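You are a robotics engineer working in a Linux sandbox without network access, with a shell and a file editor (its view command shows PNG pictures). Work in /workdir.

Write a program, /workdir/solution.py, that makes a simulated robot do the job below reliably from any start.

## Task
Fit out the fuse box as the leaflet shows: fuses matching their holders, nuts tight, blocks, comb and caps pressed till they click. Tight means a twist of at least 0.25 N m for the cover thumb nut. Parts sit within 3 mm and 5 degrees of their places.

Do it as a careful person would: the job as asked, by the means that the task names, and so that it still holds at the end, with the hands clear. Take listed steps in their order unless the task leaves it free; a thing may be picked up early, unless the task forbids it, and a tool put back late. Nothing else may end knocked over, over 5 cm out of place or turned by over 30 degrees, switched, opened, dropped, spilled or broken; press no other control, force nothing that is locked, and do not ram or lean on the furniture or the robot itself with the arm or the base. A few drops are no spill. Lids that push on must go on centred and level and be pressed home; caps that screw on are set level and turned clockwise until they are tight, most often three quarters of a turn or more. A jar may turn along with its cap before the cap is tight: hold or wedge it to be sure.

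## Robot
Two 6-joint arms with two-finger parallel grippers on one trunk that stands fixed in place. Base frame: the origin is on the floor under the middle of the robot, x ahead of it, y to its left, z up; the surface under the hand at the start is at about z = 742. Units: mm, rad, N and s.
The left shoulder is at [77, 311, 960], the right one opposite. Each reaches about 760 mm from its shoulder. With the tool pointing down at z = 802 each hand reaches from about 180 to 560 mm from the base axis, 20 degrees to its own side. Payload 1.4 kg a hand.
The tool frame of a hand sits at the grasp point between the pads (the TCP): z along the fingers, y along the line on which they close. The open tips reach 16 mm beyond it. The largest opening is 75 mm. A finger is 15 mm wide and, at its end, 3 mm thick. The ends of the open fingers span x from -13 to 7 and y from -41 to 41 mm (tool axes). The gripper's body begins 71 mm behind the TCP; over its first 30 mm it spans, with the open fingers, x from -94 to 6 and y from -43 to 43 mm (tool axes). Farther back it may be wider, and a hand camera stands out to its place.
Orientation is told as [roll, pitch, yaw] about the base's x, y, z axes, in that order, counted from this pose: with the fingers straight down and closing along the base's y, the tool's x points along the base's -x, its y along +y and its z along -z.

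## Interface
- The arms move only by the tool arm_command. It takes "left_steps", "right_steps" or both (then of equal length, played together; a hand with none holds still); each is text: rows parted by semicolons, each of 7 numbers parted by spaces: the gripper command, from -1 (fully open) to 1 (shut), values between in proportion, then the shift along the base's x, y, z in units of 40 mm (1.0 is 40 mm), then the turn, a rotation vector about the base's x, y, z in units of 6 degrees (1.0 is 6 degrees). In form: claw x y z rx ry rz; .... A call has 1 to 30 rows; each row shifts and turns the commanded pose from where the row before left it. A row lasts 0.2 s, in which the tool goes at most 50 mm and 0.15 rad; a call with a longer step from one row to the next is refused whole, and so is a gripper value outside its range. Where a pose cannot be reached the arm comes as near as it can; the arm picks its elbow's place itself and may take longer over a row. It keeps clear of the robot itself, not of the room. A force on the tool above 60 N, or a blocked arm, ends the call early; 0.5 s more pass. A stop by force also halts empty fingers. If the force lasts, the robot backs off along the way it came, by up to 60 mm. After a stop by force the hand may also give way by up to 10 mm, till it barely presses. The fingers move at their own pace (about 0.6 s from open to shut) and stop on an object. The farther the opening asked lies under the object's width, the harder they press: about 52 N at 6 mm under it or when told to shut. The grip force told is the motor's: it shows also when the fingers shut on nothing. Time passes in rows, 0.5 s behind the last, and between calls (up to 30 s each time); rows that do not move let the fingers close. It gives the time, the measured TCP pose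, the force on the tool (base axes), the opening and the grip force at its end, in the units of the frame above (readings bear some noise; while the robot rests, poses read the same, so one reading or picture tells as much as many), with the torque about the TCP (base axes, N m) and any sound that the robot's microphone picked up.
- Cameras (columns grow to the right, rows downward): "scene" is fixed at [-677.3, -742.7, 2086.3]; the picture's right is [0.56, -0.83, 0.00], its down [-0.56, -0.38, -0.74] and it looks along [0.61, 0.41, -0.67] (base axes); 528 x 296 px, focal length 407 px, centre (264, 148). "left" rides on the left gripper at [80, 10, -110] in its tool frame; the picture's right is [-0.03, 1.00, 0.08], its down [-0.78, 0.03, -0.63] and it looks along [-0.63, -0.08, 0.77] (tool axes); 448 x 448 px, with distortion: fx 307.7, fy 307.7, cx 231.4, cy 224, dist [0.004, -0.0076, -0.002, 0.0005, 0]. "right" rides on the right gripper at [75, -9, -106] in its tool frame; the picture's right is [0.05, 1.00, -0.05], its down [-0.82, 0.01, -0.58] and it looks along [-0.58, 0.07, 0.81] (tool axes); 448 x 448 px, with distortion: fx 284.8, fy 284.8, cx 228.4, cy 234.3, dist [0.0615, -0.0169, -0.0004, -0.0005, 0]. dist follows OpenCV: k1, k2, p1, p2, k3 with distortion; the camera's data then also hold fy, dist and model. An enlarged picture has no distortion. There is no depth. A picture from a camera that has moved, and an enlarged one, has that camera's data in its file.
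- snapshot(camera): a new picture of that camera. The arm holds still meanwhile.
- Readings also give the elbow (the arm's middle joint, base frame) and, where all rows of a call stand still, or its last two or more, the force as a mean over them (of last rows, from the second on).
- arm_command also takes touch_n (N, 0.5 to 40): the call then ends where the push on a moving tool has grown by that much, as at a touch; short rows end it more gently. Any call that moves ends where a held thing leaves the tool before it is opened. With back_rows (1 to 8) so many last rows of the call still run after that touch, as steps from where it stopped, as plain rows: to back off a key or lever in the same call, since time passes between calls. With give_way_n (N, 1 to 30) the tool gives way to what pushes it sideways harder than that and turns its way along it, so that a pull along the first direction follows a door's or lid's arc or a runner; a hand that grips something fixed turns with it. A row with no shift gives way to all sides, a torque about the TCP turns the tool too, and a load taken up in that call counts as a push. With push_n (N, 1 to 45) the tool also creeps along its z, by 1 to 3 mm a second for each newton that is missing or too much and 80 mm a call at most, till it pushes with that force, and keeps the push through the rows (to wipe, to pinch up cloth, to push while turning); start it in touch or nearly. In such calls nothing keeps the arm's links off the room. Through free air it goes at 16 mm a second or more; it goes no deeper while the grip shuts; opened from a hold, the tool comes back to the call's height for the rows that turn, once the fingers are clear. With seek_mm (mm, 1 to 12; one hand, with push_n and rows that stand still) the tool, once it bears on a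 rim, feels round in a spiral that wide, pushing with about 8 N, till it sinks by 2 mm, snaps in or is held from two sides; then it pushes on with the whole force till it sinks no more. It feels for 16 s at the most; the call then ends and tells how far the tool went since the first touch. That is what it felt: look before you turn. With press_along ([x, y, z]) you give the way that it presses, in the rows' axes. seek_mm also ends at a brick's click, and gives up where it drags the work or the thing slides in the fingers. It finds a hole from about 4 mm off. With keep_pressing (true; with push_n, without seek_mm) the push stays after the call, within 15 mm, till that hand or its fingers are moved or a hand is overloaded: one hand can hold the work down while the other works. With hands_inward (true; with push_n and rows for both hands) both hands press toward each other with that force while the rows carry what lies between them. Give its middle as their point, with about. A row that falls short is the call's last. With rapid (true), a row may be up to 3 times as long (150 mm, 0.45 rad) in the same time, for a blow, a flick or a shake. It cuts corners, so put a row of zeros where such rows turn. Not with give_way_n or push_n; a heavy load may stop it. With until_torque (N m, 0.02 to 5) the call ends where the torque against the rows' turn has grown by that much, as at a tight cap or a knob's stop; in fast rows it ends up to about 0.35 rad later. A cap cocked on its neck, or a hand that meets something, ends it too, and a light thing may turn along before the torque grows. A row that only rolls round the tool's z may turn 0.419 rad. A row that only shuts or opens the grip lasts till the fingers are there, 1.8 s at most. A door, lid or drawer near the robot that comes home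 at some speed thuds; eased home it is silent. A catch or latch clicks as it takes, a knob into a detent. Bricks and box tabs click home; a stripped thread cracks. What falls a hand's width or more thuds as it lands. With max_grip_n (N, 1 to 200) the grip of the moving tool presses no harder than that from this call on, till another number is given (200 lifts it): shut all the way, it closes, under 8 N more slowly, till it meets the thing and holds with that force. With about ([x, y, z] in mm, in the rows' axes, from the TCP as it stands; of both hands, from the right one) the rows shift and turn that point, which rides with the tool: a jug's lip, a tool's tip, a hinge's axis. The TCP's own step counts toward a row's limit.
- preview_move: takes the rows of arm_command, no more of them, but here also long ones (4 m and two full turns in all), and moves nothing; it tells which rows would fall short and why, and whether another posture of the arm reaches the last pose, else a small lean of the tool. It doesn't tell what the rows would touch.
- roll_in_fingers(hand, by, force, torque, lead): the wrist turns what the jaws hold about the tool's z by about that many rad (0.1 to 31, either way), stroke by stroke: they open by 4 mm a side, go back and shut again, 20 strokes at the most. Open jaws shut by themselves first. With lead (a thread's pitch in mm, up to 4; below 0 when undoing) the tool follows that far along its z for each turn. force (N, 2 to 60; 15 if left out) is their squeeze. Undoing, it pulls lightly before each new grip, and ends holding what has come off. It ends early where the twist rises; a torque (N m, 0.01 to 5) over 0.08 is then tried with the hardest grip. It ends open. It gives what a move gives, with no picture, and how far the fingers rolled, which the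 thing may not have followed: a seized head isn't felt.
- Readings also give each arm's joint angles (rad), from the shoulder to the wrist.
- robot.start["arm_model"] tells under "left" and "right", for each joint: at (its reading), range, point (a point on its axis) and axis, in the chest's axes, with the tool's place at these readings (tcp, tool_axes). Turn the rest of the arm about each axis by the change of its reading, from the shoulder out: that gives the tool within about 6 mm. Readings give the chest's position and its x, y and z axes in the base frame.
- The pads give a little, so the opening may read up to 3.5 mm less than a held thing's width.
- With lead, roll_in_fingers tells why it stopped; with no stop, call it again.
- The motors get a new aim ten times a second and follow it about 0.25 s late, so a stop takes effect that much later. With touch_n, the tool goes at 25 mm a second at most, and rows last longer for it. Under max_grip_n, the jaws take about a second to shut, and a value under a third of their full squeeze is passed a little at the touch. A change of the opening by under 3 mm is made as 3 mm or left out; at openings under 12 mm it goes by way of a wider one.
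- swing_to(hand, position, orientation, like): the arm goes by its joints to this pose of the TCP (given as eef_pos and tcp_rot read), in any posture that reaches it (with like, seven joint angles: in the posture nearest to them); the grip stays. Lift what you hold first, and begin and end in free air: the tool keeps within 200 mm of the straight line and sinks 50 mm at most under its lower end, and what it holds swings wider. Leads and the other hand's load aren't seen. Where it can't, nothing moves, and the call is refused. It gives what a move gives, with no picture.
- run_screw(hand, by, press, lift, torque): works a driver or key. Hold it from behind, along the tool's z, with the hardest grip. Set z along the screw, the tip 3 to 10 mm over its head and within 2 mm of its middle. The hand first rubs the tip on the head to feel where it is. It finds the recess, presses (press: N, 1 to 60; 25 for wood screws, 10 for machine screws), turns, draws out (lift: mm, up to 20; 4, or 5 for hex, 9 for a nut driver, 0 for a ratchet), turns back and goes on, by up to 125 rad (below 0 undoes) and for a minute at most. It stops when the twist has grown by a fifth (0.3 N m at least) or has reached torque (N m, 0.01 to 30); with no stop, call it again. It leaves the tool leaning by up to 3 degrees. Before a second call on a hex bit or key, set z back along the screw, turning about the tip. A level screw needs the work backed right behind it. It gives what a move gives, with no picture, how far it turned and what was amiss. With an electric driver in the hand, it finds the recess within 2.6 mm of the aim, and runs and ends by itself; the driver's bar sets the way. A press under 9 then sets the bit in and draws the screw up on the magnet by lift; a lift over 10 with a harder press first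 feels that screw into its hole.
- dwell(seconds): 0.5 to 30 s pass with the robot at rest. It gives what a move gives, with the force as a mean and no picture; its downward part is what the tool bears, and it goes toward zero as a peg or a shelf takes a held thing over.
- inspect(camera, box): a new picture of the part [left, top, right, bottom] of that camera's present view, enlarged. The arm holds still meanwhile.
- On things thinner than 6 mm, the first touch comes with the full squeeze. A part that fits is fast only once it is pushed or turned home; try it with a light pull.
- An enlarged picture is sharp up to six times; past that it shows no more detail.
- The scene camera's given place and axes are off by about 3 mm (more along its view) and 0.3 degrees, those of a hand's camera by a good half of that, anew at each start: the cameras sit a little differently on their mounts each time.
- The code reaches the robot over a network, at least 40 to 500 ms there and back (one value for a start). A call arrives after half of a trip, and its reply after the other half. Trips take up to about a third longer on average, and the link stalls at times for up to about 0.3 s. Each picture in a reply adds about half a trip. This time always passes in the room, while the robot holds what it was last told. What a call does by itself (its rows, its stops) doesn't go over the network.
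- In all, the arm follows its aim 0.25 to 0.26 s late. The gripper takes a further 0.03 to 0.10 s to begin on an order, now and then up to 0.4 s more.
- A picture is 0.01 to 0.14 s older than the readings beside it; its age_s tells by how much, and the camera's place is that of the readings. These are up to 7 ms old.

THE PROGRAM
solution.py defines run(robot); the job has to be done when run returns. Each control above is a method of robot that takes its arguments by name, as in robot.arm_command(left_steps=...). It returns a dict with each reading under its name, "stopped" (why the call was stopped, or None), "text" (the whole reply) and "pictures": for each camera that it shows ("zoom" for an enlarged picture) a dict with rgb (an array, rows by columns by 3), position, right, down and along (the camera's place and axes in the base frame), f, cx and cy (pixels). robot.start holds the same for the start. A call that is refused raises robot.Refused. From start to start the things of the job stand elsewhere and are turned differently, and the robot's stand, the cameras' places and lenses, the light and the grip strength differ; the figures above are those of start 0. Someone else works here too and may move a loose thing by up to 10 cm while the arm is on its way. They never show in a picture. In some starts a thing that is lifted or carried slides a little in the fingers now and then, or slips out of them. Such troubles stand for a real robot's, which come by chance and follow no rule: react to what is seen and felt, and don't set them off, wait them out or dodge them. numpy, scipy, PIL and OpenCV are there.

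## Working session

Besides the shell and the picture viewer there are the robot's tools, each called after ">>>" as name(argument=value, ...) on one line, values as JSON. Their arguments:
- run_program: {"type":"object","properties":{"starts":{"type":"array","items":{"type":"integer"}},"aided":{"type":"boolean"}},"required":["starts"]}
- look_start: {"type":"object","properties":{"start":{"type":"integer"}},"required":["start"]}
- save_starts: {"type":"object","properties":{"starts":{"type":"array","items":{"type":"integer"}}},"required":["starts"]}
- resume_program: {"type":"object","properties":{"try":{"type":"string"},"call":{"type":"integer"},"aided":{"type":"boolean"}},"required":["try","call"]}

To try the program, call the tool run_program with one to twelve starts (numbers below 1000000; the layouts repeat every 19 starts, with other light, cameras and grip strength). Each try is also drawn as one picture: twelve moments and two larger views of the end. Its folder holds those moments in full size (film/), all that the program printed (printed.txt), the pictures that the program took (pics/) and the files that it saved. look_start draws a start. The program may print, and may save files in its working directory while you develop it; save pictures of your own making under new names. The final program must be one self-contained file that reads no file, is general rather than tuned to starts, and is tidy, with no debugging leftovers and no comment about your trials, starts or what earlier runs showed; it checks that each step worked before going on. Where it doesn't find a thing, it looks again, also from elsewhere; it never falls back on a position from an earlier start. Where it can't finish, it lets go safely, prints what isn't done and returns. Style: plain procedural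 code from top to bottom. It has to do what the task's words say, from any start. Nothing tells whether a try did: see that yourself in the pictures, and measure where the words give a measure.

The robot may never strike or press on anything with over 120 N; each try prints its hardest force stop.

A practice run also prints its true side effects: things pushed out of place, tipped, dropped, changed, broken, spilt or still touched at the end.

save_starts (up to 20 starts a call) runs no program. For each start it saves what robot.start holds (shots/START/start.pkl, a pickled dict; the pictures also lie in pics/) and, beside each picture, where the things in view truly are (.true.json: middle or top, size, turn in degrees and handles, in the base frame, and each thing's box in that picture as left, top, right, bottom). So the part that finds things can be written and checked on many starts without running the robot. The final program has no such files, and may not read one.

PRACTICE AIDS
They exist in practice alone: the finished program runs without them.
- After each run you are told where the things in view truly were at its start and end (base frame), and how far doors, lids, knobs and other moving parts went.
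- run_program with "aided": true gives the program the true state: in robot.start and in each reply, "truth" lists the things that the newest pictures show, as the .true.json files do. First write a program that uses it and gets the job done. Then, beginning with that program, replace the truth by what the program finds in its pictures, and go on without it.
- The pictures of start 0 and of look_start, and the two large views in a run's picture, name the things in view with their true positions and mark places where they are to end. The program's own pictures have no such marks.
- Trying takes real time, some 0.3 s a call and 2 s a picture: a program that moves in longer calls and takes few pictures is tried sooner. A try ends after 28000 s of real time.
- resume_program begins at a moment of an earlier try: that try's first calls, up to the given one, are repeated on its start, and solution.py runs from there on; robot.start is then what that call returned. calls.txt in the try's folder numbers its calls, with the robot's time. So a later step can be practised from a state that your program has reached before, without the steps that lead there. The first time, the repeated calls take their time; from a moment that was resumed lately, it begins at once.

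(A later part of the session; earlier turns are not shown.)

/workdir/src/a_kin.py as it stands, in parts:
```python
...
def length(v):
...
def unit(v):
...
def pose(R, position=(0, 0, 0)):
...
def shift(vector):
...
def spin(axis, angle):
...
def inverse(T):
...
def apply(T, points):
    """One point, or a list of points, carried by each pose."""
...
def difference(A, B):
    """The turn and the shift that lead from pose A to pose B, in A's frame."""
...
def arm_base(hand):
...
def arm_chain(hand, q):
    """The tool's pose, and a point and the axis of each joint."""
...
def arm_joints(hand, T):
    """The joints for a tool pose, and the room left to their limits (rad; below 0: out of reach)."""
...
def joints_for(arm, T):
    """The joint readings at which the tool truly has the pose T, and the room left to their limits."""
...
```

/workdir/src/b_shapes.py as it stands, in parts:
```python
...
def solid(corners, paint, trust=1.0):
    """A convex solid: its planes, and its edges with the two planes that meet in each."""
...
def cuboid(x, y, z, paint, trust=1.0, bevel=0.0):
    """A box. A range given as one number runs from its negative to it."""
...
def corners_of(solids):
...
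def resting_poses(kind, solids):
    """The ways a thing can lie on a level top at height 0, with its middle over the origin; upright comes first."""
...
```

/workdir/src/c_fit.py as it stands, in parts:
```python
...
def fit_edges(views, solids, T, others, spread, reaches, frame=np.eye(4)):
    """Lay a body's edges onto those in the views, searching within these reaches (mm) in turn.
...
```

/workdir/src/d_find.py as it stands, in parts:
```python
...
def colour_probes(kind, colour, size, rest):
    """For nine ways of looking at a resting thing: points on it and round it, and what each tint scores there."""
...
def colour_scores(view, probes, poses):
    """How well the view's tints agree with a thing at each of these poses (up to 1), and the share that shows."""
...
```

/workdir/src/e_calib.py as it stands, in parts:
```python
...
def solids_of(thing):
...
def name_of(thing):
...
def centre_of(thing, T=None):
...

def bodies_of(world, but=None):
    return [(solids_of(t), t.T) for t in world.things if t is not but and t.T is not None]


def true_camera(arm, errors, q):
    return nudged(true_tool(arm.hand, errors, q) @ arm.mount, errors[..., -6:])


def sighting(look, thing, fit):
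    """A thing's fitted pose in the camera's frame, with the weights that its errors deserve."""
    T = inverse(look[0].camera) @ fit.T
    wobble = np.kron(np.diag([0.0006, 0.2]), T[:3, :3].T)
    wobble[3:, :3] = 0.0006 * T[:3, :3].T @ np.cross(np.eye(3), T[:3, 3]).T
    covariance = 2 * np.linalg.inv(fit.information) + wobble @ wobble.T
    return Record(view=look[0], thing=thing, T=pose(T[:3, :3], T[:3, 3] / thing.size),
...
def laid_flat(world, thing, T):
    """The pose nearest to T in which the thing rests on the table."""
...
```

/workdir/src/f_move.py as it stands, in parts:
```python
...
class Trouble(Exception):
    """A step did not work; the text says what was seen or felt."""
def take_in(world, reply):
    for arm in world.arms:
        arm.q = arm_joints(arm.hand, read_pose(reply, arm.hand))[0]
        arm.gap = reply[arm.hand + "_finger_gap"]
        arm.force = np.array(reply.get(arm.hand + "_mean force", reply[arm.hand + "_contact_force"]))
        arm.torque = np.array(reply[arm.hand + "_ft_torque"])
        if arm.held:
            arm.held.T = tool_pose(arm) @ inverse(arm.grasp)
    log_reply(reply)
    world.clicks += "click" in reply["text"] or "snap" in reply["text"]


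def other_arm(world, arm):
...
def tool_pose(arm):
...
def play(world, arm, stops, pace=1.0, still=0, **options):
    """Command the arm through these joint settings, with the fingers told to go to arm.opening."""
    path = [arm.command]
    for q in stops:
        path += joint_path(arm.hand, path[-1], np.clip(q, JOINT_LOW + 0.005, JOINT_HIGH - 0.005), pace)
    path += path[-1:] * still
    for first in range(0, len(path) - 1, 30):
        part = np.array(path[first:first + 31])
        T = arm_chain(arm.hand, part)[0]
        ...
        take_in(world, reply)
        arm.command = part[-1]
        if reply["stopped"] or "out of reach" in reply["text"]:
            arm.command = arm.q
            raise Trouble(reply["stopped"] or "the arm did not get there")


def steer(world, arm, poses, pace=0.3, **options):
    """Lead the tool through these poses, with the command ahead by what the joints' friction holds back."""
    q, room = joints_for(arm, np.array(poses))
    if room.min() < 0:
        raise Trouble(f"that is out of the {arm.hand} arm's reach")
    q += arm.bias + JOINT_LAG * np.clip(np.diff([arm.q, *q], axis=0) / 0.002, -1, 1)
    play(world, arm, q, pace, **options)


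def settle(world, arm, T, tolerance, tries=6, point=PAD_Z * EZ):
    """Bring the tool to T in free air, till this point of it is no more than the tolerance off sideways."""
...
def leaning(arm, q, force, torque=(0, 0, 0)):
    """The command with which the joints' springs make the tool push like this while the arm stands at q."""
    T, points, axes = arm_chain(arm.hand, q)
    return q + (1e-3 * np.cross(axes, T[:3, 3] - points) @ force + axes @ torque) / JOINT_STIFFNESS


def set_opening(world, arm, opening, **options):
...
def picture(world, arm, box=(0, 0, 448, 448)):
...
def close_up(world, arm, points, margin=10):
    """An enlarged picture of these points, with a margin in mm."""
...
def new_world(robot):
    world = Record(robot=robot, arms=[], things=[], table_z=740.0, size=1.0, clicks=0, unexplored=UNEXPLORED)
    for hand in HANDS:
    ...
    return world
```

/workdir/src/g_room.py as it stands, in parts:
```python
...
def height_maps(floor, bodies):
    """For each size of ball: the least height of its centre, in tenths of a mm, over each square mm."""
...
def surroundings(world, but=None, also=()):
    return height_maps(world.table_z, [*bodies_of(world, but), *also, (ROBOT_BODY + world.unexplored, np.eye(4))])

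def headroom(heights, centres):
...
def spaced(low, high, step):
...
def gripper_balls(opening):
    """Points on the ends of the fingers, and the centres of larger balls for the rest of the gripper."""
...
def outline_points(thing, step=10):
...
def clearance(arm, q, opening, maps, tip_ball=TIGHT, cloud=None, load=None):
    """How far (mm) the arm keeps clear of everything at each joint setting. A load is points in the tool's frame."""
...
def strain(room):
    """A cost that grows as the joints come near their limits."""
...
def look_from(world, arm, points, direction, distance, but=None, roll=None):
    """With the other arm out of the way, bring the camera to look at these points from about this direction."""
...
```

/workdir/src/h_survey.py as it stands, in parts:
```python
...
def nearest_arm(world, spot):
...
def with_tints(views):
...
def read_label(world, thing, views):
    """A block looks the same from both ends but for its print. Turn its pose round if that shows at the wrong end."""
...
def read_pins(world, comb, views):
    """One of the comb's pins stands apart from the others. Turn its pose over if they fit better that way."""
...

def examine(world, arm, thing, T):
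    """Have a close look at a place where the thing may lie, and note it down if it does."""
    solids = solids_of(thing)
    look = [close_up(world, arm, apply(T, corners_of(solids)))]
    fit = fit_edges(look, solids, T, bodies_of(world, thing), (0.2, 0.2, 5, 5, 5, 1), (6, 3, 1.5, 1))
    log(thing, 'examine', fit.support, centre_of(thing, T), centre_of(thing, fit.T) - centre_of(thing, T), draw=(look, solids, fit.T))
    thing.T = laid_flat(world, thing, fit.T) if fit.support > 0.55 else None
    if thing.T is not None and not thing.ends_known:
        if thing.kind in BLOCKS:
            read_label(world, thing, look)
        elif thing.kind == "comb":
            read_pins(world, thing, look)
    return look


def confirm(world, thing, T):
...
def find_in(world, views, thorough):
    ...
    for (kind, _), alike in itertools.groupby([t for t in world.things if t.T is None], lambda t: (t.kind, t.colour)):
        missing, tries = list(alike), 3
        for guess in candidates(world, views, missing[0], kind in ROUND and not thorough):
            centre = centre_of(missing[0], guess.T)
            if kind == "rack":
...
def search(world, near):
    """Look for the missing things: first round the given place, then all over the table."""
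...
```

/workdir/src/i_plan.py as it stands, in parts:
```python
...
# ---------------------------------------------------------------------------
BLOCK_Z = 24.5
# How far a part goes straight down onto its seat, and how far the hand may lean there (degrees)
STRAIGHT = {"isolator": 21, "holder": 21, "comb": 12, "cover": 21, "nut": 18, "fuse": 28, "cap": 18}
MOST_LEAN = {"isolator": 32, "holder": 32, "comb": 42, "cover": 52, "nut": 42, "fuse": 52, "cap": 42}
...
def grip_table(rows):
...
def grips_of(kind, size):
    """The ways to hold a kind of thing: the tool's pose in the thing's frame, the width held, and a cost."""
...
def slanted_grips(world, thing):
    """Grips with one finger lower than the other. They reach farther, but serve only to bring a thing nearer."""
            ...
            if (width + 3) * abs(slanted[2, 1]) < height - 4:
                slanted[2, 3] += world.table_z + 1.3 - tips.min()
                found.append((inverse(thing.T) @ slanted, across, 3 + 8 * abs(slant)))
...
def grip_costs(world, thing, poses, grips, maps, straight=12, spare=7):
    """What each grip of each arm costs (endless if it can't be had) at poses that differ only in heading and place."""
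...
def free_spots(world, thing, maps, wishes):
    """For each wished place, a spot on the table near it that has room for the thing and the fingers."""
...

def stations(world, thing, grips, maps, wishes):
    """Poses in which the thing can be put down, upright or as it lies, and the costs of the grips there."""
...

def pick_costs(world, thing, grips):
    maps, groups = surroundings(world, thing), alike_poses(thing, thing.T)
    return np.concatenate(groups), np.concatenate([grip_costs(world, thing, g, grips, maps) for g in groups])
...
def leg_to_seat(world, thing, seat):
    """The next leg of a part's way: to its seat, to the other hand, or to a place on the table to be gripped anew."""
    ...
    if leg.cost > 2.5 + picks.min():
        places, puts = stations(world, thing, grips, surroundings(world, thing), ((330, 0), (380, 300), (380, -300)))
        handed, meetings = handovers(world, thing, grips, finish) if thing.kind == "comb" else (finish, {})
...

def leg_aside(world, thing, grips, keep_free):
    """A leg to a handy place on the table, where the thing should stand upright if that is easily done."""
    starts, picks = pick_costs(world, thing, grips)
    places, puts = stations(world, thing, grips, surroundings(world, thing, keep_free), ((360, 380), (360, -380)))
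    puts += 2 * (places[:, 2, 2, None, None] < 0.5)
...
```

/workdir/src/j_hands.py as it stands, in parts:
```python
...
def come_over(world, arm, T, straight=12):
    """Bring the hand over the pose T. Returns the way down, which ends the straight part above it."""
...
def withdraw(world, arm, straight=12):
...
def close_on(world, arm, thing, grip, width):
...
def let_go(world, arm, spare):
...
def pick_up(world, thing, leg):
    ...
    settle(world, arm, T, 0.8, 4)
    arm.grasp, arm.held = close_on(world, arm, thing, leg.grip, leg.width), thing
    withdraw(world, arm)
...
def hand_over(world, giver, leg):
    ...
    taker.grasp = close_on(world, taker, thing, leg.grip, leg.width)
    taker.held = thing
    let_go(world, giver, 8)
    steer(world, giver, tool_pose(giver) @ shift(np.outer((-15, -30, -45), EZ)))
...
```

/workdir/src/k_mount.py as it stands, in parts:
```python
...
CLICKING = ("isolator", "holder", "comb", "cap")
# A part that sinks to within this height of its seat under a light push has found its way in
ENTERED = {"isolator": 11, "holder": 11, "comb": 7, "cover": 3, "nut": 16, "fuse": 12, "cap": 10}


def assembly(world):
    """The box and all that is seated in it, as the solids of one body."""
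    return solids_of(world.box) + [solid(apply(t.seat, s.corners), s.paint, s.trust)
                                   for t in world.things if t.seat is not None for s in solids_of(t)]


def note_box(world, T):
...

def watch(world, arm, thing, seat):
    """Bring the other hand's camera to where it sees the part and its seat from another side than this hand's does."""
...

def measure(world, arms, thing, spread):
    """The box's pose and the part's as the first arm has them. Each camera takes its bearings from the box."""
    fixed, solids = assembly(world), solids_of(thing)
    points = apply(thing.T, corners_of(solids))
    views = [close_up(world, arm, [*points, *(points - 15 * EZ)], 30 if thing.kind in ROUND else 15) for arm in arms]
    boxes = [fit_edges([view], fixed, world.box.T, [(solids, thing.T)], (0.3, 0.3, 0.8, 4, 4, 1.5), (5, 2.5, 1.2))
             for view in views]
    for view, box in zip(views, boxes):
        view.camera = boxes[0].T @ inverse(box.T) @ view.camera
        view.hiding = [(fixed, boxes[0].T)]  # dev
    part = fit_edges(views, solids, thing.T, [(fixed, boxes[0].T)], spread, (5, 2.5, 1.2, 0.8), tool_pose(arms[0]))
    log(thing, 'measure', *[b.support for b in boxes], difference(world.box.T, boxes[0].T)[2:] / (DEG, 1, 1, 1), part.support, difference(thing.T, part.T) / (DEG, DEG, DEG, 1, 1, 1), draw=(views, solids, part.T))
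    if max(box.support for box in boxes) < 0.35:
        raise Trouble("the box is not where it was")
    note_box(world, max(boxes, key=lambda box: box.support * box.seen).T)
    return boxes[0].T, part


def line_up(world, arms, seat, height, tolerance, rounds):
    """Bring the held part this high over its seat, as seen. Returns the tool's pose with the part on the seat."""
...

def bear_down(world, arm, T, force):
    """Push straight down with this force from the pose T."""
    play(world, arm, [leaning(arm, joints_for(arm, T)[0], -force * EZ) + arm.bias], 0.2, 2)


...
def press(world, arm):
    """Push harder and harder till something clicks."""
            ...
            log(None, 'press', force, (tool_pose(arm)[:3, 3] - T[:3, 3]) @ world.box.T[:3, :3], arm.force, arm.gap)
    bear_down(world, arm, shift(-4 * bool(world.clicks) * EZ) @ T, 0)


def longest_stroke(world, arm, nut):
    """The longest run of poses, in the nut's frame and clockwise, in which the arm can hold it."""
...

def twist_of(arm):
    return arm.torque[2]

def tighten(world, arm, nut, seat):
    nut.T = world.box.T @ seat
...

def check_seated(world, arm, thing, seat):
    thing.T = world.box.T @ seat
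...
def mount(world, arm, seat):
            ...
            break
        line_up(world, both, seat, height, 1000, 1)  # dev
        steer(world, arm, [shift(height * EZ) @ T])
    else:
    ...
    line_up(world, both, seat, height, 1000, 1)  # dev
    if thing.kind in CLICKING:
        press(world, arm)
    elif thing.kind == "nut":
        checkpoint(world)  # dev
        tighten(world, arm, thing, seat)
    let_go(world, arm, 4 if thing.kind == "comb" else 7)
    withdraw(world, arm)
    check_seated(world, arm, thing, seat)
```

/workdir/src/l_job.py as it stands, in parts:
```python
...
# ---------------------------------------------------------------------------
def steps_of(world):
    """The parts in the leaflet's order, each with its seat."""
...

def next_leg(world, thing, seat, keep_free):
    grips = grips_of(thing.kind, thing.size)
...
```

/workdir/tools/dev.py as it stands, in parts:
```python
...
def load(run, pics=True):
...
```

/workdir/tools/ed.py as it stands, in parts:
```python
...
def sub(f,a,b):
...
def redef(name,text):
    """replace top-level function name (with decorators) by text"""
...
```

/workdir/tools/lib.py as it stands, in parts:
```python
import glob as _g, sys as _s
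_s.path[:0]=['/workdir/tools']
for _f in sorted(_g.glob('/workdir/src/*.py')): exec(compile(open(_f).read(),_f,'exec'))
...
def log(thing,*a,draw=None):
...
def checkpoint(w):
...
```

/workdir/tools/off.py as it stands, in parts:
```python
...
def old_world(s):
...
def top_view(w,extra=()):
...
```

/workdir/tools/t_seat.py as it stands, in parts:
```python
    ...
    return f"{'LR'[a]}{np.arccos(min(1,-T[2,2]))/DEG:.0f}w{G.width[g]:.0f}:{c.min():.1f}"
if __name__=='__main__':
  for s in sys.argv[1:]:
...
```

View /tmp/m.png

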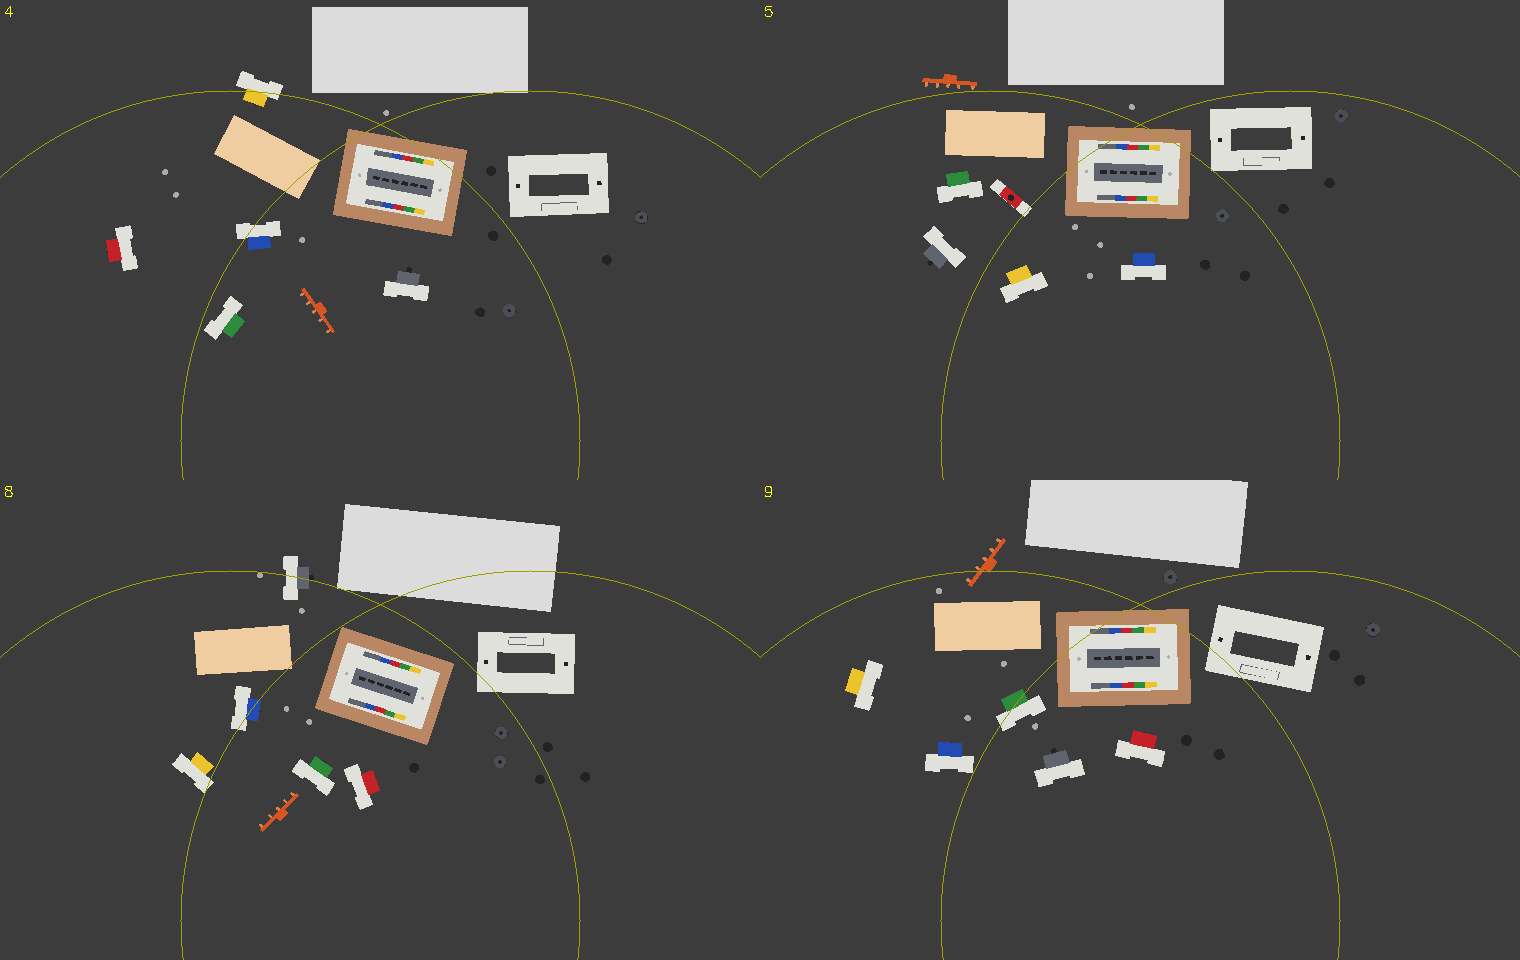

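```bash
cd /workdir && cat > /tmp/e.py <<'E'
import sys; sys.path[:0]=['/workdir/tools']
from ed import *
redef('bodies_of','''
def bodies_of(world, but=None):
    """The things whose places are known, but for one; with the box goes all that is seated in it."""
    return [(solids_of(t), t.T) for t in world.things
            if t.T is not None and t is not but and (t.seat is None or but is not world.box)]


def corners_at(thing, T):
    return apply(T, corners_of(solids_of(thing)))


def on_table(world, thing, T):
    return corners_at(thing, T)[:, 2].min() < world.table_z + 8
''')
redef('examine','''
def examine(world, arm, thing, T):
    """Have a close look at a place where the thing may lie, and note it down if it does."""
    look, flat = [close_up(world, arm, corners_at(thing, T))], on_table(world, thing, T)
    spread = (0.2, 0.2, 5, 5, 5, 1) if flat else (3, 3, 3, 3, 3, 1.5)
    fit = fit_edges(look, solids_of(thing), T, bodies_of(world, thing), spread, (6, 3, 1.5, 1))
    log(thing, 'examine', fit.support, centre_of(thing, T), centre_of(thing, fit.T) - centre_of(thing, T), draw=(look, solids_of(thing), fit.T))
    thing.T = None if fit.support < 0.55 else laid_flat(world, thing, fit.T) if flat else fit.T
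    if thing.T is not None and not thing.ends_known:
        if thing.kind in BLOCKS:
            read_label(world, thing, look)
        elif thing.kind == "comb":
            read_pins(world, thing, look)
    return look
''')
sub('h_','''        missing, tries = list(alike), 3
''','''        missing, tries = list(alike), 3
        missing[0].ends_known = False
''')
sub('f_','''def steer(world, arm, poses, pace=0.3, **options):
    """Lead the tool through these poses, with the command ahead by what the joints' friction holds back."""
''','''def steer(world, arm, poses, pace=0.3, push=0.0, **options):
    """Lead the tool through these poses. The command runs ahead by what the joints' friction holds back,
    and by what makes their springs push down with so many newtons."""
''')
sub('f_','''    q += arm.bias + JOINT_LAG * np.clip(np.diff([arm.q, *q], axis=0) / 0.002, -1, 1)
''','''    T, points, axes = arm_chain(arm.hand, q)
    q += arm.bias + JOINT_LAG * np.clip(np.diff([arm.q, *q], axis=0) / 0.002, -1, 1) * (push == 0)
    q -= 1e-3 * push * np.cross(axes, T[:, None, :3, 3] - points)[..., 2] / JOINT_STIFFNESS
''')
redef('leaning','')
redef('bear_down','''
def bear_down(world, arm, T, force):
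    steer(world, arm, [T], 0.2, force, still=2)
''')
sub('k_','bear_down(world, arm, shift(-4 * bool(world.clicks) * EZ) @ T, 0)','bear_down(world, arm, T, 2)')
redef('drag','''
def drag_path(world, thing, move, points, opening):
    """An arm, and a path on which its fingertips slide the thing; they go down as near to one of the points as they can."""
    step = 180 if opening else 15
    turns = np.array(list(itertools.product(range(0, 360, step), range(0, 66, 5), range(0, 360, step)))) * DEG
    frames = spin(EZ, math.atan2(move[1], move[0])) @ pose(Rotation.from_euler("ZYZ", turns).as_matrix() @ TOOL_DOWN)
    before, after, best = surroundings(world), surroundings(world, thing), (np.inf, None, None)
    for point, arm in itertools.product(points, world.arms):
        T = shift(point) @ frames @ shift(-14 * EZ)
        T = T[arm_joints(arm.hand, T)[1] > -0.05]
        if len(T):
            rise = np.maximum(0.1 - headroom(before[TIGHT], apply(T, gripper_balls(opening)[0])), 0)
            T = shift(spaced(0 * move, move, 10)[:, None] + np.outer(rise, EZ)) @ T
            q, room = joints_for(arm, T)
            free = (clearance(arm, q[0], opening, before) > -1) & (clearance(arm, q, opening, after).min(0) > 0)
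            costs = np.where(free, strain(room.min(0)) + 3 * T[0, :, 2, 2] + 0.3 * rise, np.inf)
            if costs.min() < best[0]:
                best = costs.min(), arm, T[:, costs.argmin()]
    return best[1:]


def drag(world, arm, path, opening, push):
    arm.opening = opening
    steer(world, arm, come_over(world, arm, path[0]))
    settle(world, arm, shift(4 * EZ) @ path[0], 1.2, 4)
    steer(world, arm, path, 0.1, push)
    goal, way = joints_for(arm, path[-1])[0], unit(path[-1, :3, 3] - path[0, :3, 3])
    for _ in range(3):
        log(None, 'dragged', (path[-1] - tool_pose(arm))[:3, 3], arm.force)
        if (path[-1] - tool_pose(arm))[:3, 3] @ way > 4:
            play(world, arm, [arm.command + goal - arm.q], 0.1)
    steer(world, arm, [shift(3 * EZ - 3 * way) @ tool_pose(arm)])
    withdraw(world, arm)
''')
redef('twist_of','')
redef('longest_stroke','''
def press_with_fingertips(world, thing):
    spots = [(0, y, 0) for y in ((-15, 15) if thing.kind in BLOCKS else (0,))]
    arm, path = drag_path(world, thing, 1e-3 * EX, apply(thing.T, spots), 0)
    if arm is None:
        raise Trouble(f"no finger can press the {name_of(thing)}")
    arm.opening = 0
    steer(world, arm, come_over(world, arm, path[0]))
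    settle(world, arm, shift(2 * EZ) @ path[0], 0.8)
    bear_down(world, arm, path[0], 2)
    press(world, arm)
    withdraw(world, arm)
    set_opening(world, arm, FULL_OPENING)
    return arm


def longest_stroke(world, arm, nut):
    """The longest run of poses, clockwise and in the nut's frame, in which this arm can hold the nut."""
    grips = grips_of("nut", nut.size)
    poses = spin(EZ, -STROKE_STEP * np.arange(100)) @ grips.T[(grips.cost == 0) & (grips.T[:, 2, 2] < -0.7), None]
    q, room = joints_for(arm, nut.T @ poses)
    free = (room > 0.1) & (clearance(arm, q, grips.width[0] + 10, surroundings(world, nut)) > 0)
    runs = ndimage.find_objects(ndimage.label(free, np.outer((0, 1, 0), (1, 1, 1)))[0])
    return max((poses[run][0] for run in runs), key=lambda stroke: -stroke[:, 2, 2].sum(), default=[])


def tighten(world, nut, seat):
    """Run a nut down its stud with a grip that slips once it is down, then pull it tight with the hardest grip."""
    nut.T = world.box.T @ seat
    arm, stroke = max(((arm, longest_stroke(world, arm, nut)) for arm in world.arms), key=lambda option: len(option[1]))
    if len(stroke) < 6:
        raise Trouble("no hand has room to turn the nut")
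    log(nut, 'stroke', arm.hand, len(stroke) * STROKE_STEP / DEG, math.acos(-stroke[0, 2, 2]) / DEG)
    arm.opening, twists = 40, [0] * 10
    come_over(world, arm, nut.T @ stroke[0], 20)
    path = measure(world, [arm], nut, [1] * 6)[0] @ seat @ stroke
    settle(world, arm, shift(20 * EZ) @ path[0], 1.2)
    for turns in np.arange(0, 12, len(stroke) * STROKE_STEP / (2 * math.pi)):
        snug = turns > 8.5 or max(twists[-6:]) > 0.17
        settle(world, arm, path[0], 1.5, 3)
        set_opening(world, arm, 0, max_grip_n=200 if snug else 25)
        if arm.gap < 20:
            raise Trouble("the nut is not on its stud")
        for part in np.array_split(path, len(path) if snug else 3):
            steer(world, arm, part, 1, 3, still=2)
            twists.append(arm.torque[2])
            tight = snug and (twists[-1] > 0.46 or np.mean(twists[-10:]) > 0.24)
            if tight:
                break
        log(nut, 'twists', turns, 100 * np.array(twists[-(len(path) if snug else 3):]))
        steer(world, arm, [shift(EZ) @ tool_pose(arm)])
        let_go(world, arm, 10)
        if tight:
            withdraw(world, arm)
            return arm
        steer(world, arm, path[::-1], 1)
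    raise Trouble("the nut does not get tight")
''')
redef('tighten','') if 0 else None
s=open('/workdir/src/k_mount.py').read(); a=s.index('def tighten(world, arm, nut, seat)'); b=s.index('def check_seated'); open('/workdir/src/k_mount.py','w').write(s[:a]+s[b:])
sub('k_','''"fuse": 12, "cap": 10}
''','''"fuse": 12, "cap": 10}
STROKE_STEP = 7.5 * DEG
''')
sub('k_','"nut": 16,','"nut": 10,')
redef('assembly','''
def assembly(world):
    """The box and all that is seated in it, as the solids of one body. The cover has play, so it counts for less."""
    return solids_of(world.box) + [solid(apply(t.seat, s.corners), s.paint, s.trust * (0.3 if t.kind == "cover" else 1))
                                   for t in world.things if t.seat is not None for s in solids_of(t)]
''')
sub('k_','''def watch(''','''def find_box(world):
    """See where the box stands, though it may have been moved by a hand's width."""
    box, arm, solids = world.box, nearest_arm(world, centre_of(world.box)), assembly(world)
    moves = np.array(list(itertools.product(range(-120, 121, 12), range(-120, 121, 12), [0], range(-35, 36, 7))))
    poses, probes = box.T @ pose(rot(EZ, moves[:, 3] * DEG), moves[:, :3]), colour_probes("box", box.colour, box.size, 0)
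    for direction in ((-0.6, 0, 1), (-0.6, SIDE[arm.hand], 1), (-1.5, 0, 1)):
        look_from(world, arm, [centre_of(box)], direction, 360, box)
        look = with_tints([picture(world, arm)])
        guesses = [box.T, *poses[np.argsort(-colour_scores(look[0], probes, poses)[0])[:8]]]
        fits = [fit_edges(look, solids, T, bodies_of(world, box), (0.1, 0.1, 5, 15, 15, 0.5), (12, 6, 3, 2)) for T in guesses]
        best = max(fits, key=lambda fit: fit.support)
        log(box, 'found', best.support, difference(box.T, best.T)[2:] / (DEG, 1, 1, 1), draw=(look, solids, best.T))
        if best.support > 0.5:
            return note_box(world, best.T)
    raise Trouble("not found: box")


def watch(''')
redef('measure','''
def measure(world, arms, thing, spread):
    """The box's pose and the part's as the first arm has them. Each camera takes its bearings from the box."""
    fixed, solids, points = assembly(world), solids_of(thing), corners_at(thing, thing.T)
    views, boxes = [], []
    for arm in arms:
        wide = close_up(world, arm, corners_at(world.box, world.box.T))
        views.append(close_up(world, arm, [*points, *(points - 15 * EZ)], 20 if thing.kind in ROUND else 15))
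        boxes.append(fit_edges([wide, views[-1]], fixed, world.box.T, [(solids, thing.T)], (0.3, 0.3, 0.8, 3, 3, 1.5), (5, 2.5, 1.2)))
        views[-1].camera = boxes[0].T @ inverse(boxes[-1].T) @ wide.camera
        views[-1].hiding = [(fixed, boxes[0].T)]  # dev
    part = fit_edges(views, solids, thing.T, [(fixed, boxes[0].T)], spread, (5, 2.5, 1.2, 0.8), tool_pose(arms[0]))
    log(thing, 'measure', *[b.support for b in boxes], *[difference(world.box.T, b.T)[2:] / (DEG, 1, 1, 1) for b in boxes], part.support, difference(thing.T, part.T) / (DEG, DEG, DEG, 1, 1, 1), draw=(views, solids, part.T))
    if max(box.support for box in boxes) < 0.35:
        raise Trouble("the box is not where it was")
    note_box(world, max(boxes, key=lambda box: box.support * box.seen).T)
    return boxes[0].T, part
''')
redef('check_seated','')
s=open('/workdir/src/k_mount.py').read(); a=s.index('    line_up(world, both, seat, height, 1000, 1)  # dev\n    if thing.kind in CLICKING')
open('/workdir/src/k_mount.py','w').write(s[:a]+'''    if thing.kind in CLICKING:
        press(world, arm)
    let_go(world, arm, 4 if thing.kind == "comb" else 7)
    thing.T = world.box.T @ seat @ shift(5 * (thing.kind == "nut") * EZ)
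    withdraw(world, arm)
    secure(world, arm, thing, seat)


def check_seat(world, arm, thing, seat, most_height):
    """See with both cameras that a part stands square on its seat, and no higher over it than this."""
    watch(world, arm, thing, seat)
    box, part = measure(world, [arm, other_arm(world, arm)], thing, [3] * 6)
    off = difference(box @ seat, part.T)
    log(thing, 'SEATED?', world.clicks, part.support, off / (DEG, DEG, DEG, 1, 1, 1))
    thing.T = part.T if part.support > 0.35 else None
    if thing.T is None or length(off[3:5]) > 2.7 or off[5] > most_height or part.T[:3, 2] @ box[:3, 2] < math.cos(5 * DEG):
        raise Trouble(f"the {name_of(thing)} is not on its seat")


def secure(world, arm, thing, seat):
    """Make sure that a part which was let go on its seat is there and fast."""
    if thing.kind == "nut" or thing.kind in CLICKING and not world.clicks:
        check_seat(world, arm, thing, seat, ENTERED[thing.kind])
        arm = tighten(world, thing, seat) if thing.kind == "nut" else press_with_fingertips(world, thing)
    check_seat(world, arm, thing, seat, 2.5)
    if thing.kind in CLICKING and not world.clicks:
        raise Trouble(f"the {name_of(thing)} did not click")
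    thing.seat = seat
    note_box(world, world.box.T)
''')
sub('i_','''def pick_costs(world, thing, grips):
    maps, groups = surroundings(world, thing),''','''def pick_costs(world, thing, grips, also=()):
    maps, groups = surroundings(world, thing, also),''')
sub('i_','def leg_aside(world, thing, grips, keep_free):','def leg_aside(world, thing, grips):')
sub('i_','surroundings(world, thing, keep_free)','surroundings(world, thing, world.reserved)')
sub('f_','clicks=0, unexplored=UNEXPLORED)','clicks=0, unexplored=UNEXPLORED, reserved=[])')
s=open('/workdir/src/l_job.py').read(); a=s.index('def next_leg')
open('/workdir/src/l_job.py','w').write(s[:a]+'''def loose_parts(world):
    """The parts that lie about, the nearest first."""
    return sorted((t for t, _ in steps_of(world) if t.seat is None and t.T is not None), key=lambda t: t.T[0, 3])


def next_leg(world, thing, seat):
    grips = grips_of(thing.kind, thing.size)
    if pick_costs(world, thing, grips)[1].min() == np.inf:
        return leg_aside(world, thing, slanted_grips(world, thing))
    return leg_aside(world, thing, grips) if seat is None else leg_to_seat(world, thing, seat)


def draw_nearer(world, thing):
    """Slide a part that no grip reaches to where one does, or at least towards there."""
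    maps, grips, outline = surroundings(world, thing), grips_of(thing.kind, thing.size), apply(thing.T, outline_points(thing))
    moves = np.concatenate([rot(EZ, np.arange(0, 360, 15) * DEG) @ (far * EX) for far in range(30, 181, 30)])
    moves = moves[headroom(maps[EASY], outline + 3 * EZ + np.linspace(moves / 12, moves, 12)[:, :, None]).min(0) > 0]
    picks = grip_costs(world, thing, shift([0 * EX, *moves]) @ thing.T, grips, maps)[1:].min((1, 2))
    reach = np.min([length(centre_of(thing) + moves - arm_base(hand)) for hand in HANDS], 0)
    for move in moves[np.argsort(np.minimum(picks, 5) + reach / 30 + length(moves) / 50)[:12]]:
        depth = ((centre_of(thing) - outline) @ unit(move)).max()
        points = [(*(centre_of(thing) - back * unit(move))[:2], world.table_z + 4) for back in spaced(0, depth + 10, 5)]
        arm, path = drag_path(world, thing, move, points, 0)
        if arm:
            log(thing, 'DRAG', move, arm.hand, path[0, :3, 2], apply(path[0], 14 * EZ) - centre_of(thing))
            drag(world, arm, path, 0, 3)
            thing.T = shift(move) @ thing.T
            return look_again(world, thing)
    raise Trouble(f"no hand reaches the {name_of(thing)}")


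def look_again(world, thing):
    near, thing.T = centre_of(thing), None
    search(world, near)


def free_up(world, thing):
    """Take away a neighbour that may hinder the hand, or else slide the part itself."""
    outline = cKDTree(apply(thing.T, outline_points(thing)))
    for other in loose_parts(world):
        if other is not thing and other.kind != "cover" and outline.query(apply(other.T, outline_points(other)))[0].min() < 55:
            if next_leg(world, other, None).cost < np.inf:
                return deliver(world, other, None)
    draw_nearer(world, thing)


def deliver(world, thing, seat):
    """Bring a part to its seat or, without one, to a handy place."""
    for _ in range(15):
        checkpoint(world)  # dev
        if thing.T is None:
            search(world, thing.last_seen)
        thing.last_seen = centre_of(thing)
        leg = next_leg(world, thing, seat)
        log(thing, 'LEG', leg.arm.hand, leg.cost, 'table' if leg.end is not None else 'hand' if leg.taken else 'seat', math.acos(min(1, -(leg.start @ leg.grip)[2, 2])) / DEG, leg.width, thing.last_seen[:2])
        if leg.cost == np.inf:
            free_up(world, thing)
        elif not pick_up(world, thing, leg):
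            continue
        elif leg.end is None:
            if leg.taken:
                hand_over(world, leg.arm, leg.taken)
            return mount(world, other_arm(world, leg.arm) if leg.taken else leg.arm, leg.seat)
        else:
            put_down(world, leg.arm, leg.end)
            if seat is None:
                return
    raise Trouble(f"the {name_of(thing)} could not be brought to its seat")


def slide_box(world, goal):
    """Draw the box nearer by its front wall, or push it back by its board, till it stands level with the goal."""
    box = world.box
    for _ in range(4):
        way = apply(inverse(box.T), goal)[1]
        if abs(way) < 15:
            return
        points = apply(box.T, box.size * np.array([(0, -51, 28) if way < 0 else (0, -98, 7)]))
        arm, path = drag_path(world, box, (way + 4 * np.sign(way)) * box.T[:3, 1], points, FULL_OPENING)
        log(box, 'SLIDE', way, arm and (arm.hand, path[0, :3, 2]))
        if arm is None:
            break
        drag(world, arm, path, FULL_OPENING, 0)
        note_box(world, box.T @ shift(way * EY))
        find_box(world)
    raise Trouble("the box could not be slid to its place")


def make_room(world, home):
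    """Draw the box to where the hands reach all its seats, and fetch the parts that it will bar once it is built up."""
    pull, grips = max(home[0, 3] - WORK_X, 0) / home[0, 1], functools.partial(grips_of, size=world.size)
    half = world.size * np.array([125, 90]) + 12
    world.reserved = [([cuboid(half[0], (-half[1] - pull, half[1]), (0, 100), "black")], home)]
    lane = height_maps(0, world.reserved)[TIGHT]
    for thing in loose_parts(world):
        if pull > 15 and headroom(lane, apply(thing.T, outline_points(thing))) < 0 and apply(inverse(home), centre_of(thing))[1] < 0:
            deliver(world, thing, None)
    slide_box(world, apply(home, -pull * EY))
    built = [(solids_of(thing), world.box.T @ seat) for thing, seat in steps_of(world)]
    for thing in loose_parts(world):
        if pick_costs(world, thing, grips(thing.kind), built)[1].min() == np.inf:
            deliver(world, thing, None)


def fit_part(world, thing, seat):
    if thing.T is not None and length(difference(world.box.T @ seat, thing.T)[3:]) < 12:
        arm = nearest_arm(world, centre_of(thing))
        look_from(world, arm, corners_at(thing, thing.T), (-0.6, SIDE[arm.hand], 1), 220, thing)
        with suppress(Trouble):
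            return secure(world, arm, thing, seat)
    deliver(world, thing, seat)


def clear_hand(world, arm):
    """Bring a hand up and back from wherever it was stopped, and put down what it still holds."""
    reading = world.robot.dwell(seconds=1)
    take_in(world, reading)
    if arm.held and arm.gap < 2.5:
        arm.held.T, arm.held = None, None
    steer(world, arm, [tool_pose(arm)])
    if not arm.held:
        let_go(world, arm, 6)
    withdraw(world, arm, 30)
    if arm.held:
        grips, maps = grip_table([(arm.grasp, arm.gap, 0)]), surroundings(world, arm.held, world.reserved)
        rests = [arm.rest, *resting_poses(arm.held.kind, solids_of(arm.held))]
        places, puts = stations(world, arm.held, rests, grips, maps, HANDY_PLACES)
        put_down(world, arm, places[puts[:, HANDS.index(arm.hand), 0].argmin()])


def clear_hands(world):
    for step, arm in itertools.product((clear_hand, park), sorted(world.arms, key=lambda arm: bool(arm.held))):
        with suppress(Trouble, world.robot.Refused):
            step(world, arm)


def persist(world, step, *arguments):
    """Try a step till it works; after trouble the hands come clear and look at the box anew."""
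    for _ in range(5):
        try:
            return step(world, *arguments)
        except (Trouble, world.robot.Refused) as trouble:
            log_trouble(trouble)
            print("Trying again:", trouble)
            clear_hands(world)
            find_box(world)
    step(world, *arguments)


def do_job(world):
    home = world.home = getattr(world, "home", world.box.T)
    if not any(t.seat is not None for t in world.things):
        persist(world, make_room, home)
    for thing, seat in steps_of(world):
        if thing.seat is None:
            persist(world, fit_part, thing, seat)
    checkpoint(world)  # dev
    if length(world.box.T[:3, 3] - home[:3, 3]) > 30:
        persist(world, slide_box, home[:3, 3])
    clear_hands(world)
''')
sub('l_','def steps_of(world):','''WORK_X = 490


def steps_of(world):''')
redef('stations','''
def rests_of(world, thing, may_turn=True):
    """How the thing can be put down: as it lies or, with a sure grip, nearer to upright."""
    rests = [shift(-np.append(centre_of(thing)[:2], world.table_z)) @ laid_flat(world, thing, thing.T)]
    if thing.T[2, 2] < 0.5 and thing.kind != "comb" and may_turn:
        rests += resting_poses(thing.kind, solids_of(thing))[:1 + (thing.T[2, 2] < -0.5)]
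    return rests


def stations(world, thing, rests, grips, maps, wishes):
    """Poses in which the thing can be put down near these places, and the costs of the grips there."""
    places = shift(free_spots(world, thing, maps, wishes))[:, None] @ spin(EZ, np.arange(0, 360, 20) * DEG)
    groups = [places.reshape(-1, 4, 4) @ rest for rest in rests]
    return np.concatenate(groups), np.concatenate([grip_costs(world, thing, g, grips, maps, 25) for g in groups])
''')
sub('i_','stations(world, thing, grips, surroundings(world, thing), ((330, 0), (380, 300), (380, -300)))','stations(world, thing, rests_of(world, thing), grips, surroundings(world, thing), REGRIP_PLACES)')
sub('i_','''    places, puts = stations(world, thing, grips, surroundings(world, thing, world.reserved), ((360, 380), (360, -380)))''','''    rests = rests_of(world, thing, grips is grips_of(thing.kind, thing.size))
    places, puts = stations(world, thing, rests, grips, surroundings(world, thing, world.reserved), HANDY_PLACES)''')
sub('i_','''BLOCK_Z = 24.5
''','''BLOCK_Z = 24.5
HANDY_PLACES, REGRIP_PLACES = ((360, 380), (360, -380)), ((330, 0), (380, 300), (380, -300))
''')
sub('f_','''            arm.held.T = tool_pose(arm) @ inverse(arm.grasp)
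''','''            arm.held.T = tool_pose(arm) @ inverse(arm.grasp)
            arm.held.last_seen = centre_of(arm.held)
''')
sub('j_','''    arm.grasp, arm.held = close_on(''','''    arm.rest = rests_of(world, thing)[0]
    arm.grasp, arm.held = close_on(''')
sub('j_','''    taker.held = thing
''','''    taker.held, taker.rest = thing, np.eye(4)
''')
sub('f_','''            arm.command = arm.q
            raise Trouble(''','''            take_in(world, world.robot.dwell(seconds=1))
            arm.command, arm.bias = arm.q, 0.0
            raise Trouble(''')
sub('l_','''    reading = world.robot.dwell(seconds=1)
    take_in(world, reading)
''','''    take_in(world, world.robot.dwell(seconds=1))
''')
sub('l_','''    pull, grips = max(home[0, 3] - WORK_X, 0) / home[0, 1], functools.partial(grips_of, size=world.size)
''','''    pull = max(home[0, 3] - WORK_X, 0) / home[0, 1]
''')
sub('l_','grips(thing.kind), built','grips_of(thing.kind, thing.size), built')
E
python3 /tmp/e.py
cat >> tools/lib.py <<'E'
def log_trouble(e):
    import traceback
    log(None,'TROUBLE',e,'@',*[f.name for f in traceback.extract_tb(e.__traceback__)[1:]])
E
cat > tools/dry.py <<'E'
"""dry run of the planner: dry.py L3 | runs/x/ck183.pkl ..."""
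import sys; sys.path[:0]=['/workdir/tools']
from off import *
import lib
OUT=[]
def tag(t): return (t.colour[0] if isinstance(t.colour,str) else '')+t.kind[:3]
def pick_up(w,t,leg):
    leg.arm.held=t; OUT.append(f"{tag(t) if t is not w.last else ''}{leg.arm.hand[0].upper()}{math.acos(min(1,-(leg.start@leg.grip)[2,2]))/DEG:.0f}"+'s'*int(abs((leg.start@leg.grip)[2,1])>.1)); w.last=t; w.legs+=1; w.cost=leg.cost; return True
def put_down(w,a,P): a.held.T=P; a.held=None
def hand_over(w,a,leg): other_arm(w,a).held,a.held=a.held,None; OUT.append('H')
def mount(w,a,seat):
    t=a.held; t.seat=seat; a.held=None; note_box(w,w.box.T)
    if w.cost>2.5: OUT.append(f'({w.cost:.1f})')
    if t.kind=='nut': OUT.append(f'<{max(len(longest_stroke(w,a,t)) for a in w.arms)*7.5:.0f}>')
def drag(w,a,path,o,p): OUT.append(f'DRAG{(path[-1]-path[0])[:2,3].round()}{math.acos(min(1,-path[0,2,2]))/DEG:.0f}z{apply(path[0],14*EZ)[2]-w.table_z:.0f}')
nop=lambda *a,**k:None
vars(lib).update(pick_up=pick_up,put_down=put_down,hand_over=hand_over,mount=mount,drag=drag,find_box=nop,look_again=nop,checkpoint=nop,log=nop,clear_hands=nop,persist=lambda w,s,*a:s(w,*a))
def dry(n):
    OUT.clear(); w=old_world(n[1:]) if n[0]=='L' else pickle.load(open(n,'rb')); w.reserved=[]; w.last=None; w.legs=0; t0=time.time()
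    try: lib.do_job(w)
    except Trouble as e: OUT.append('!!'+str(e)); cv2.imwrite(f'/tmp/fail_{n.replace("/","_")}.png',top_view(w)); pickle.dump(w,open('/tmp/fail.pkl','wb'))
    return ' '.join([n,str(w.legs),f'{time.time()-t0:.0f}s',*OUT])
if __name__=='__main__':
    import multiprocessing; cv2.setNumThreads(1)
    for r in multiprocessing.Pool(2).imap(dry,sys.argv[1:]): print(r,flush=True)
E
OMP_NUM_THREADS=1 python3 tools/dry.py L{0..9}
```

```text
L0 31 15s yholL5 capR0 gfusL0 DRAG[-55.   3.]5z35 comL42s isoL10 bholL0 R45 R10 rholL0 R45 R5 gholL25 R45 R5 yholL0 R45 R0 comL10 H (4.9) covR5 nutR15 <225> nutR0 <240> bfusR0 rfusL20 gfusL0 R0 yfusL0 R0 capR0 capR0 capR0 capR0 DRAG[55. -3.]35z7
L1 25 15s DRAG[-32.  -0.]5z30 comL38s isoL0 bholL30 L0 rholL35 L5 gholL10 L35 L5 yholL30 L45 L10 comL0 R15 H (4.0) covR25 nutL35 <240> nutL25 <165> bfusL5 rfusL0 gfusL0 yfusL5 capL0 capR30 capR25 capL15
L2 24 15s DRAG[-28.  -2.]0z28 isoL30 capL0 comL33s isoL0 bholL0 rholL0 gholL35 L45 L0 yholL40 L5 comL0 R15 H (4.3) covR25 nutL0 <240> nutR35 <232> bfusL0 rfusL0 gfusL0 yfusL5 capL20 capR40 (2.6) capR30 capL0
L3 30 18s gholL0 DRAG[-112.  -14.]10z41 yholL40s DRAG[-106.  106.]45z22 capL35 isoL0 bholL25 L50 L0 rholL50 L0 gholL5 L50 L5 yholL35 L5 comL5 R15 H (4.2) covR30 nutL15 <240> nutR10 <172> bfusL0 rfusL55 L0 gfusL0 yfusL5 capL45 L0 capR50 L0 capR35 capL0 DRAG[112.  14.]35z7
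L4 24 11s isoR0 DRAG[-89.  17.]15z39 DRAG[-29.  -8.]60z18 yholL50 isoR30 L0 bholL50 L5 rholL30 R10 gholR40 R5 yholL15 comL15 H (4.9) covR5 nutR25 <225> nutR0 <232> bfusL5 rfusR55 R0 gfusL15 yfusL20 capR0 capR0 capR10 capR10 DRAG[ 89. -17.]40z7
L5 29 15s bholR5 yfusL0 gfusL0 rfusL0 DRAG[-109.    3.]20z40 DRAG[-130.   75.]55z38 bfusL25 DRAG[-30.   0.]50z14 comL42s isoL45 L5 bholR30 L5 rholL0 gholL15 L35 R15 yholL30 R10 comL10 H (5.6) covR30 R10 nutR30 <232> nutR40 <232> bfusL0 rfusL5 gfusL5 yfusL10 capR15 capR10 capR5 capR0 DRAG[109.  -3.]35z7
L6 29 15s rholR0 isoL0 DRAG[-65.  -4.]5z39 L0 bholL45 L5 rholR30 L10 gholL0 L40 L10 yholL35 R40 R5 comL0 R10 H (4.1) covR15 nutR45 L0 <240> nutR40 <202> bfusL40 L0 rfusL30 L0 gfusL5 yfusL10 capL5 capR25 capR15 capR40 DRAG[65.  4.]35z7
L7 27 13s comL35s isoR5 L45 R20 bholL0 L35 R15 rholL0 R10 gholL35 R5 yholL0 R5 comL15 H (4.7) covR10 nutR25 <150> nutR0 <240> bfusL15 rfusL15 gfusL45 R0 yfusL55 R0 capR0 capR0 capR0 capR5
L8 29 13s capR0 yfusL0 DRAG[-42.  14.]10z42 gfusL40 isoL45 L50 L0 bholL30 L5 rholR50 L5 gholL0 L35 R10 yholL35 R5 comL15 H (5.0) covR15 L0 nutR30 <225> nutR0 <232> bfusL0 rfusL50 R0 gfusL10 yfusL10 capR20 capR0 capR0 capR10 DRAG[ 42. -14.]15z7
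L9 32 17s isoL0 rholL5 capR0 DRAG[-98.  -2.]15z43 DRAG[-87. -23.]55z21 nutR40 comL48s isoL5 L45 L0 bholL0 L40 L5 rholL35 L10 gholL0 L35 L15 yholL20 L35 R15 comL10 H (6.3) covR15 nutR35 <232> nutR30 <225> bfusL0 rfusL45 L5 gfusL5 yfusL15 capR25 capR20 capR15 capR10 DRAG[98.  2.]35z7
```

```bash
cd /workdir && cat > /tmp/e.py <<'E'
import sys; sys.path[:0]=['/workdir/tools']
from ed import *
redef('free_up','''
def free_up(world, thing):
    """Take away a part that is in the hand's way, or else slide the thing itself."""
    others = {t.number: t for t in loose_parts(world) if t is not thing}
    leg = next_leg(Record(**{**vars(world), "things": [t for t in world.things if t.number not in others]}), thing, None)
    q = joints_for(leg.arm, leg.start @ leg.grip)[0]
    for other in others.values() if leg.cost < np.inf else ():
        if clearance(leg.arm, q, leg.width + 7, height_maps(0, [(solids_of(other), other.T)])) < 0:
            if next_leg(world, other, None).cost < np.inf:
                return deliver(world, other, None)
    draw_nearer(world, thing)
''')
sub('l_','np.array([(0, -51, 28) if way < 0 else (0, -98, 7)])','(spaced((0, -51, 28), (0, -33, 28), 4) if way < 0 else np.array([(0, -98, 7)]))')
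sub('i_','slanted[2, 3] += world.table_z + 1.3 - tips.min()','slanted[2, 3] += world.table_z + max(1.3 - tips.min(), height - 9 - tips[:6].max())')
E
python3 /tmp/e.py; python3 - <<'E'
import sys; sys.path[:0]=['/workdir/tools']
from off import *
print(gripper_balls(30)[0][:26].tolist())
E
OMP_NUM_THREADS=1 python3 tools/dry.py L{3,4,5,8,9}
```

```text
[[-5.0, -15.0, 16.0], [-5.0, -18.0, 16.0], [0.75, -15.0, 16.0], [0.75, -18.0, 16.0], [6.5, -15.0, 16.0], [6.5, -18.0, 16.0], [-5.0, 15.0, 16.0], [-5.0, 18.0, 16.0], [0.75, 15.0, 16.0], [0.75, 18.0, 16.0], [6.5, 15.0, 16.0], [6.5, 18.0, 16.0], [-10.0, -15.0, 12.0], [-10.0, -18.70967741935484, 12.0], [-4.5, -15.0, 12.0], [-4.5, -18.70967741935484, 12.0], [1.0, -15.0, 12.0], [1.0, -18.70967741935484, 12.0], [6.5, -15.0, 12.0], [6.5, -18.70967741935484, 12.0], [-10.0, 15.0, 12.0], [-10.0, 18.70967741935484, 12.0], [-4.5, 15.0, 12.0], [-4.5, 18.70967741935484, 12.0], [1.0, 15.0, 12.0], [1.0, 18.70967741935484, 12.0]]
L3 33 20s gholL0 DRAG[-112.  -14.]15z29 yholL42s covR5 capR52s isoL0 bholL25 L45 L0 rholL50 L0 gholL0 L35 L5 yholL0 L45 L5 comL5 R15 H (4.2) covR0 L0 nutL15 <240> nutR10 <172> bfusL0 rfusL55 L0 gfusL0 yfusL5 capL45 L0 capR50 L0 capR35 capR30 DRAG[112.  14.]35z7
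L4 24 12s isoR0 DRAG[-89.  17.]15z27 DRAG[-29.  -8.]60z18 yholL50 isoR30 L0 bholL50 L5 rholL30 R10 gholR40 R5 yholL15 comL15 H (4.9) covR5 nutR25 <225> nutR0 <232> bfusL5 rfusR55 R0 gfusL15 yfusL20 capR0 capR0 capR10 capR10 DRAG[ 89. -17.]40z7
L5 29 16s bholR5 yfusL0 gfusL0 rfusL0 DRAG[-109.    3.]20z28 bfusL59s DRAG[-30.   0.]50z14 comL42s isoL45 L5 bholR30 L5 rholL0 gholL15 L35 R15 yholL30 R10 comL10 H (5.6) covR30 L5 nutR30 <232> nutR40 <232> bfusR15 rfusL5 gfusL5 yfusL10 capR15 capR10 capR5 capR0 DRAG[109.  -3.]35z7
L8 30 13s capR0 yfusL0 DRAG[-42.  14.]15z26 isoL47s L0 R45 L0 bholL30 L5 rholR50 L5 gholL0 L35 R10 yholL35 R5 comL15 H (5.0) covR15 L0 nutR30 <225> nutR0 <232> bfusL0 rfusL50 R0 gfusL40 R0 yfusL10 capR20 capR0 capR0 capR10 DRAG[ 42. -14.]15z7
L9 32 18s isoL0 rholL5 capR0 DRAG[-98.  -2.]20z29 DRAG[-87. -23.]55z21 nutR40 comL48s isoL5 L45 L0 bholL0 L40 L5 rholL35 L10 gholL0 L35 L15 yholL20 L35 R15 comL10 H (6.3) covR15 nutR35 <232> nutR30 <225> bfusL0 rfusL45 L5 gfusL5 yfusL15 capR25 capR20 capR15 capR10 DRAG[98.  2.]35z7
```

```bash
cd /workdir && python3 - <<'E'
import sys; sys.path[:0]=['/workdir/tools']
from ed import *
sub('i_','height - 9 - tips[:6].max()','height - 9 - tips.reshape(2, -1).min(1).max()')
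sub('/workdir/tools/lib.py',"""def log_trouble(e):
""","""NT=[0]
def log_trouble(e):
    NT[0]+=1
    if NT[0]>7: raise SystemExit('too many troubles')
""")
E
df -h /workdir | tail -1; du -sh runs; free -g | head -2; echo - > ck.txt
```

```text
/dev/vda        252G  3.2G   78G   4% /
1.5G	runs
               total        used        free      shared  buff/cache   available
Mem:               3           0           3           0           0           3
```

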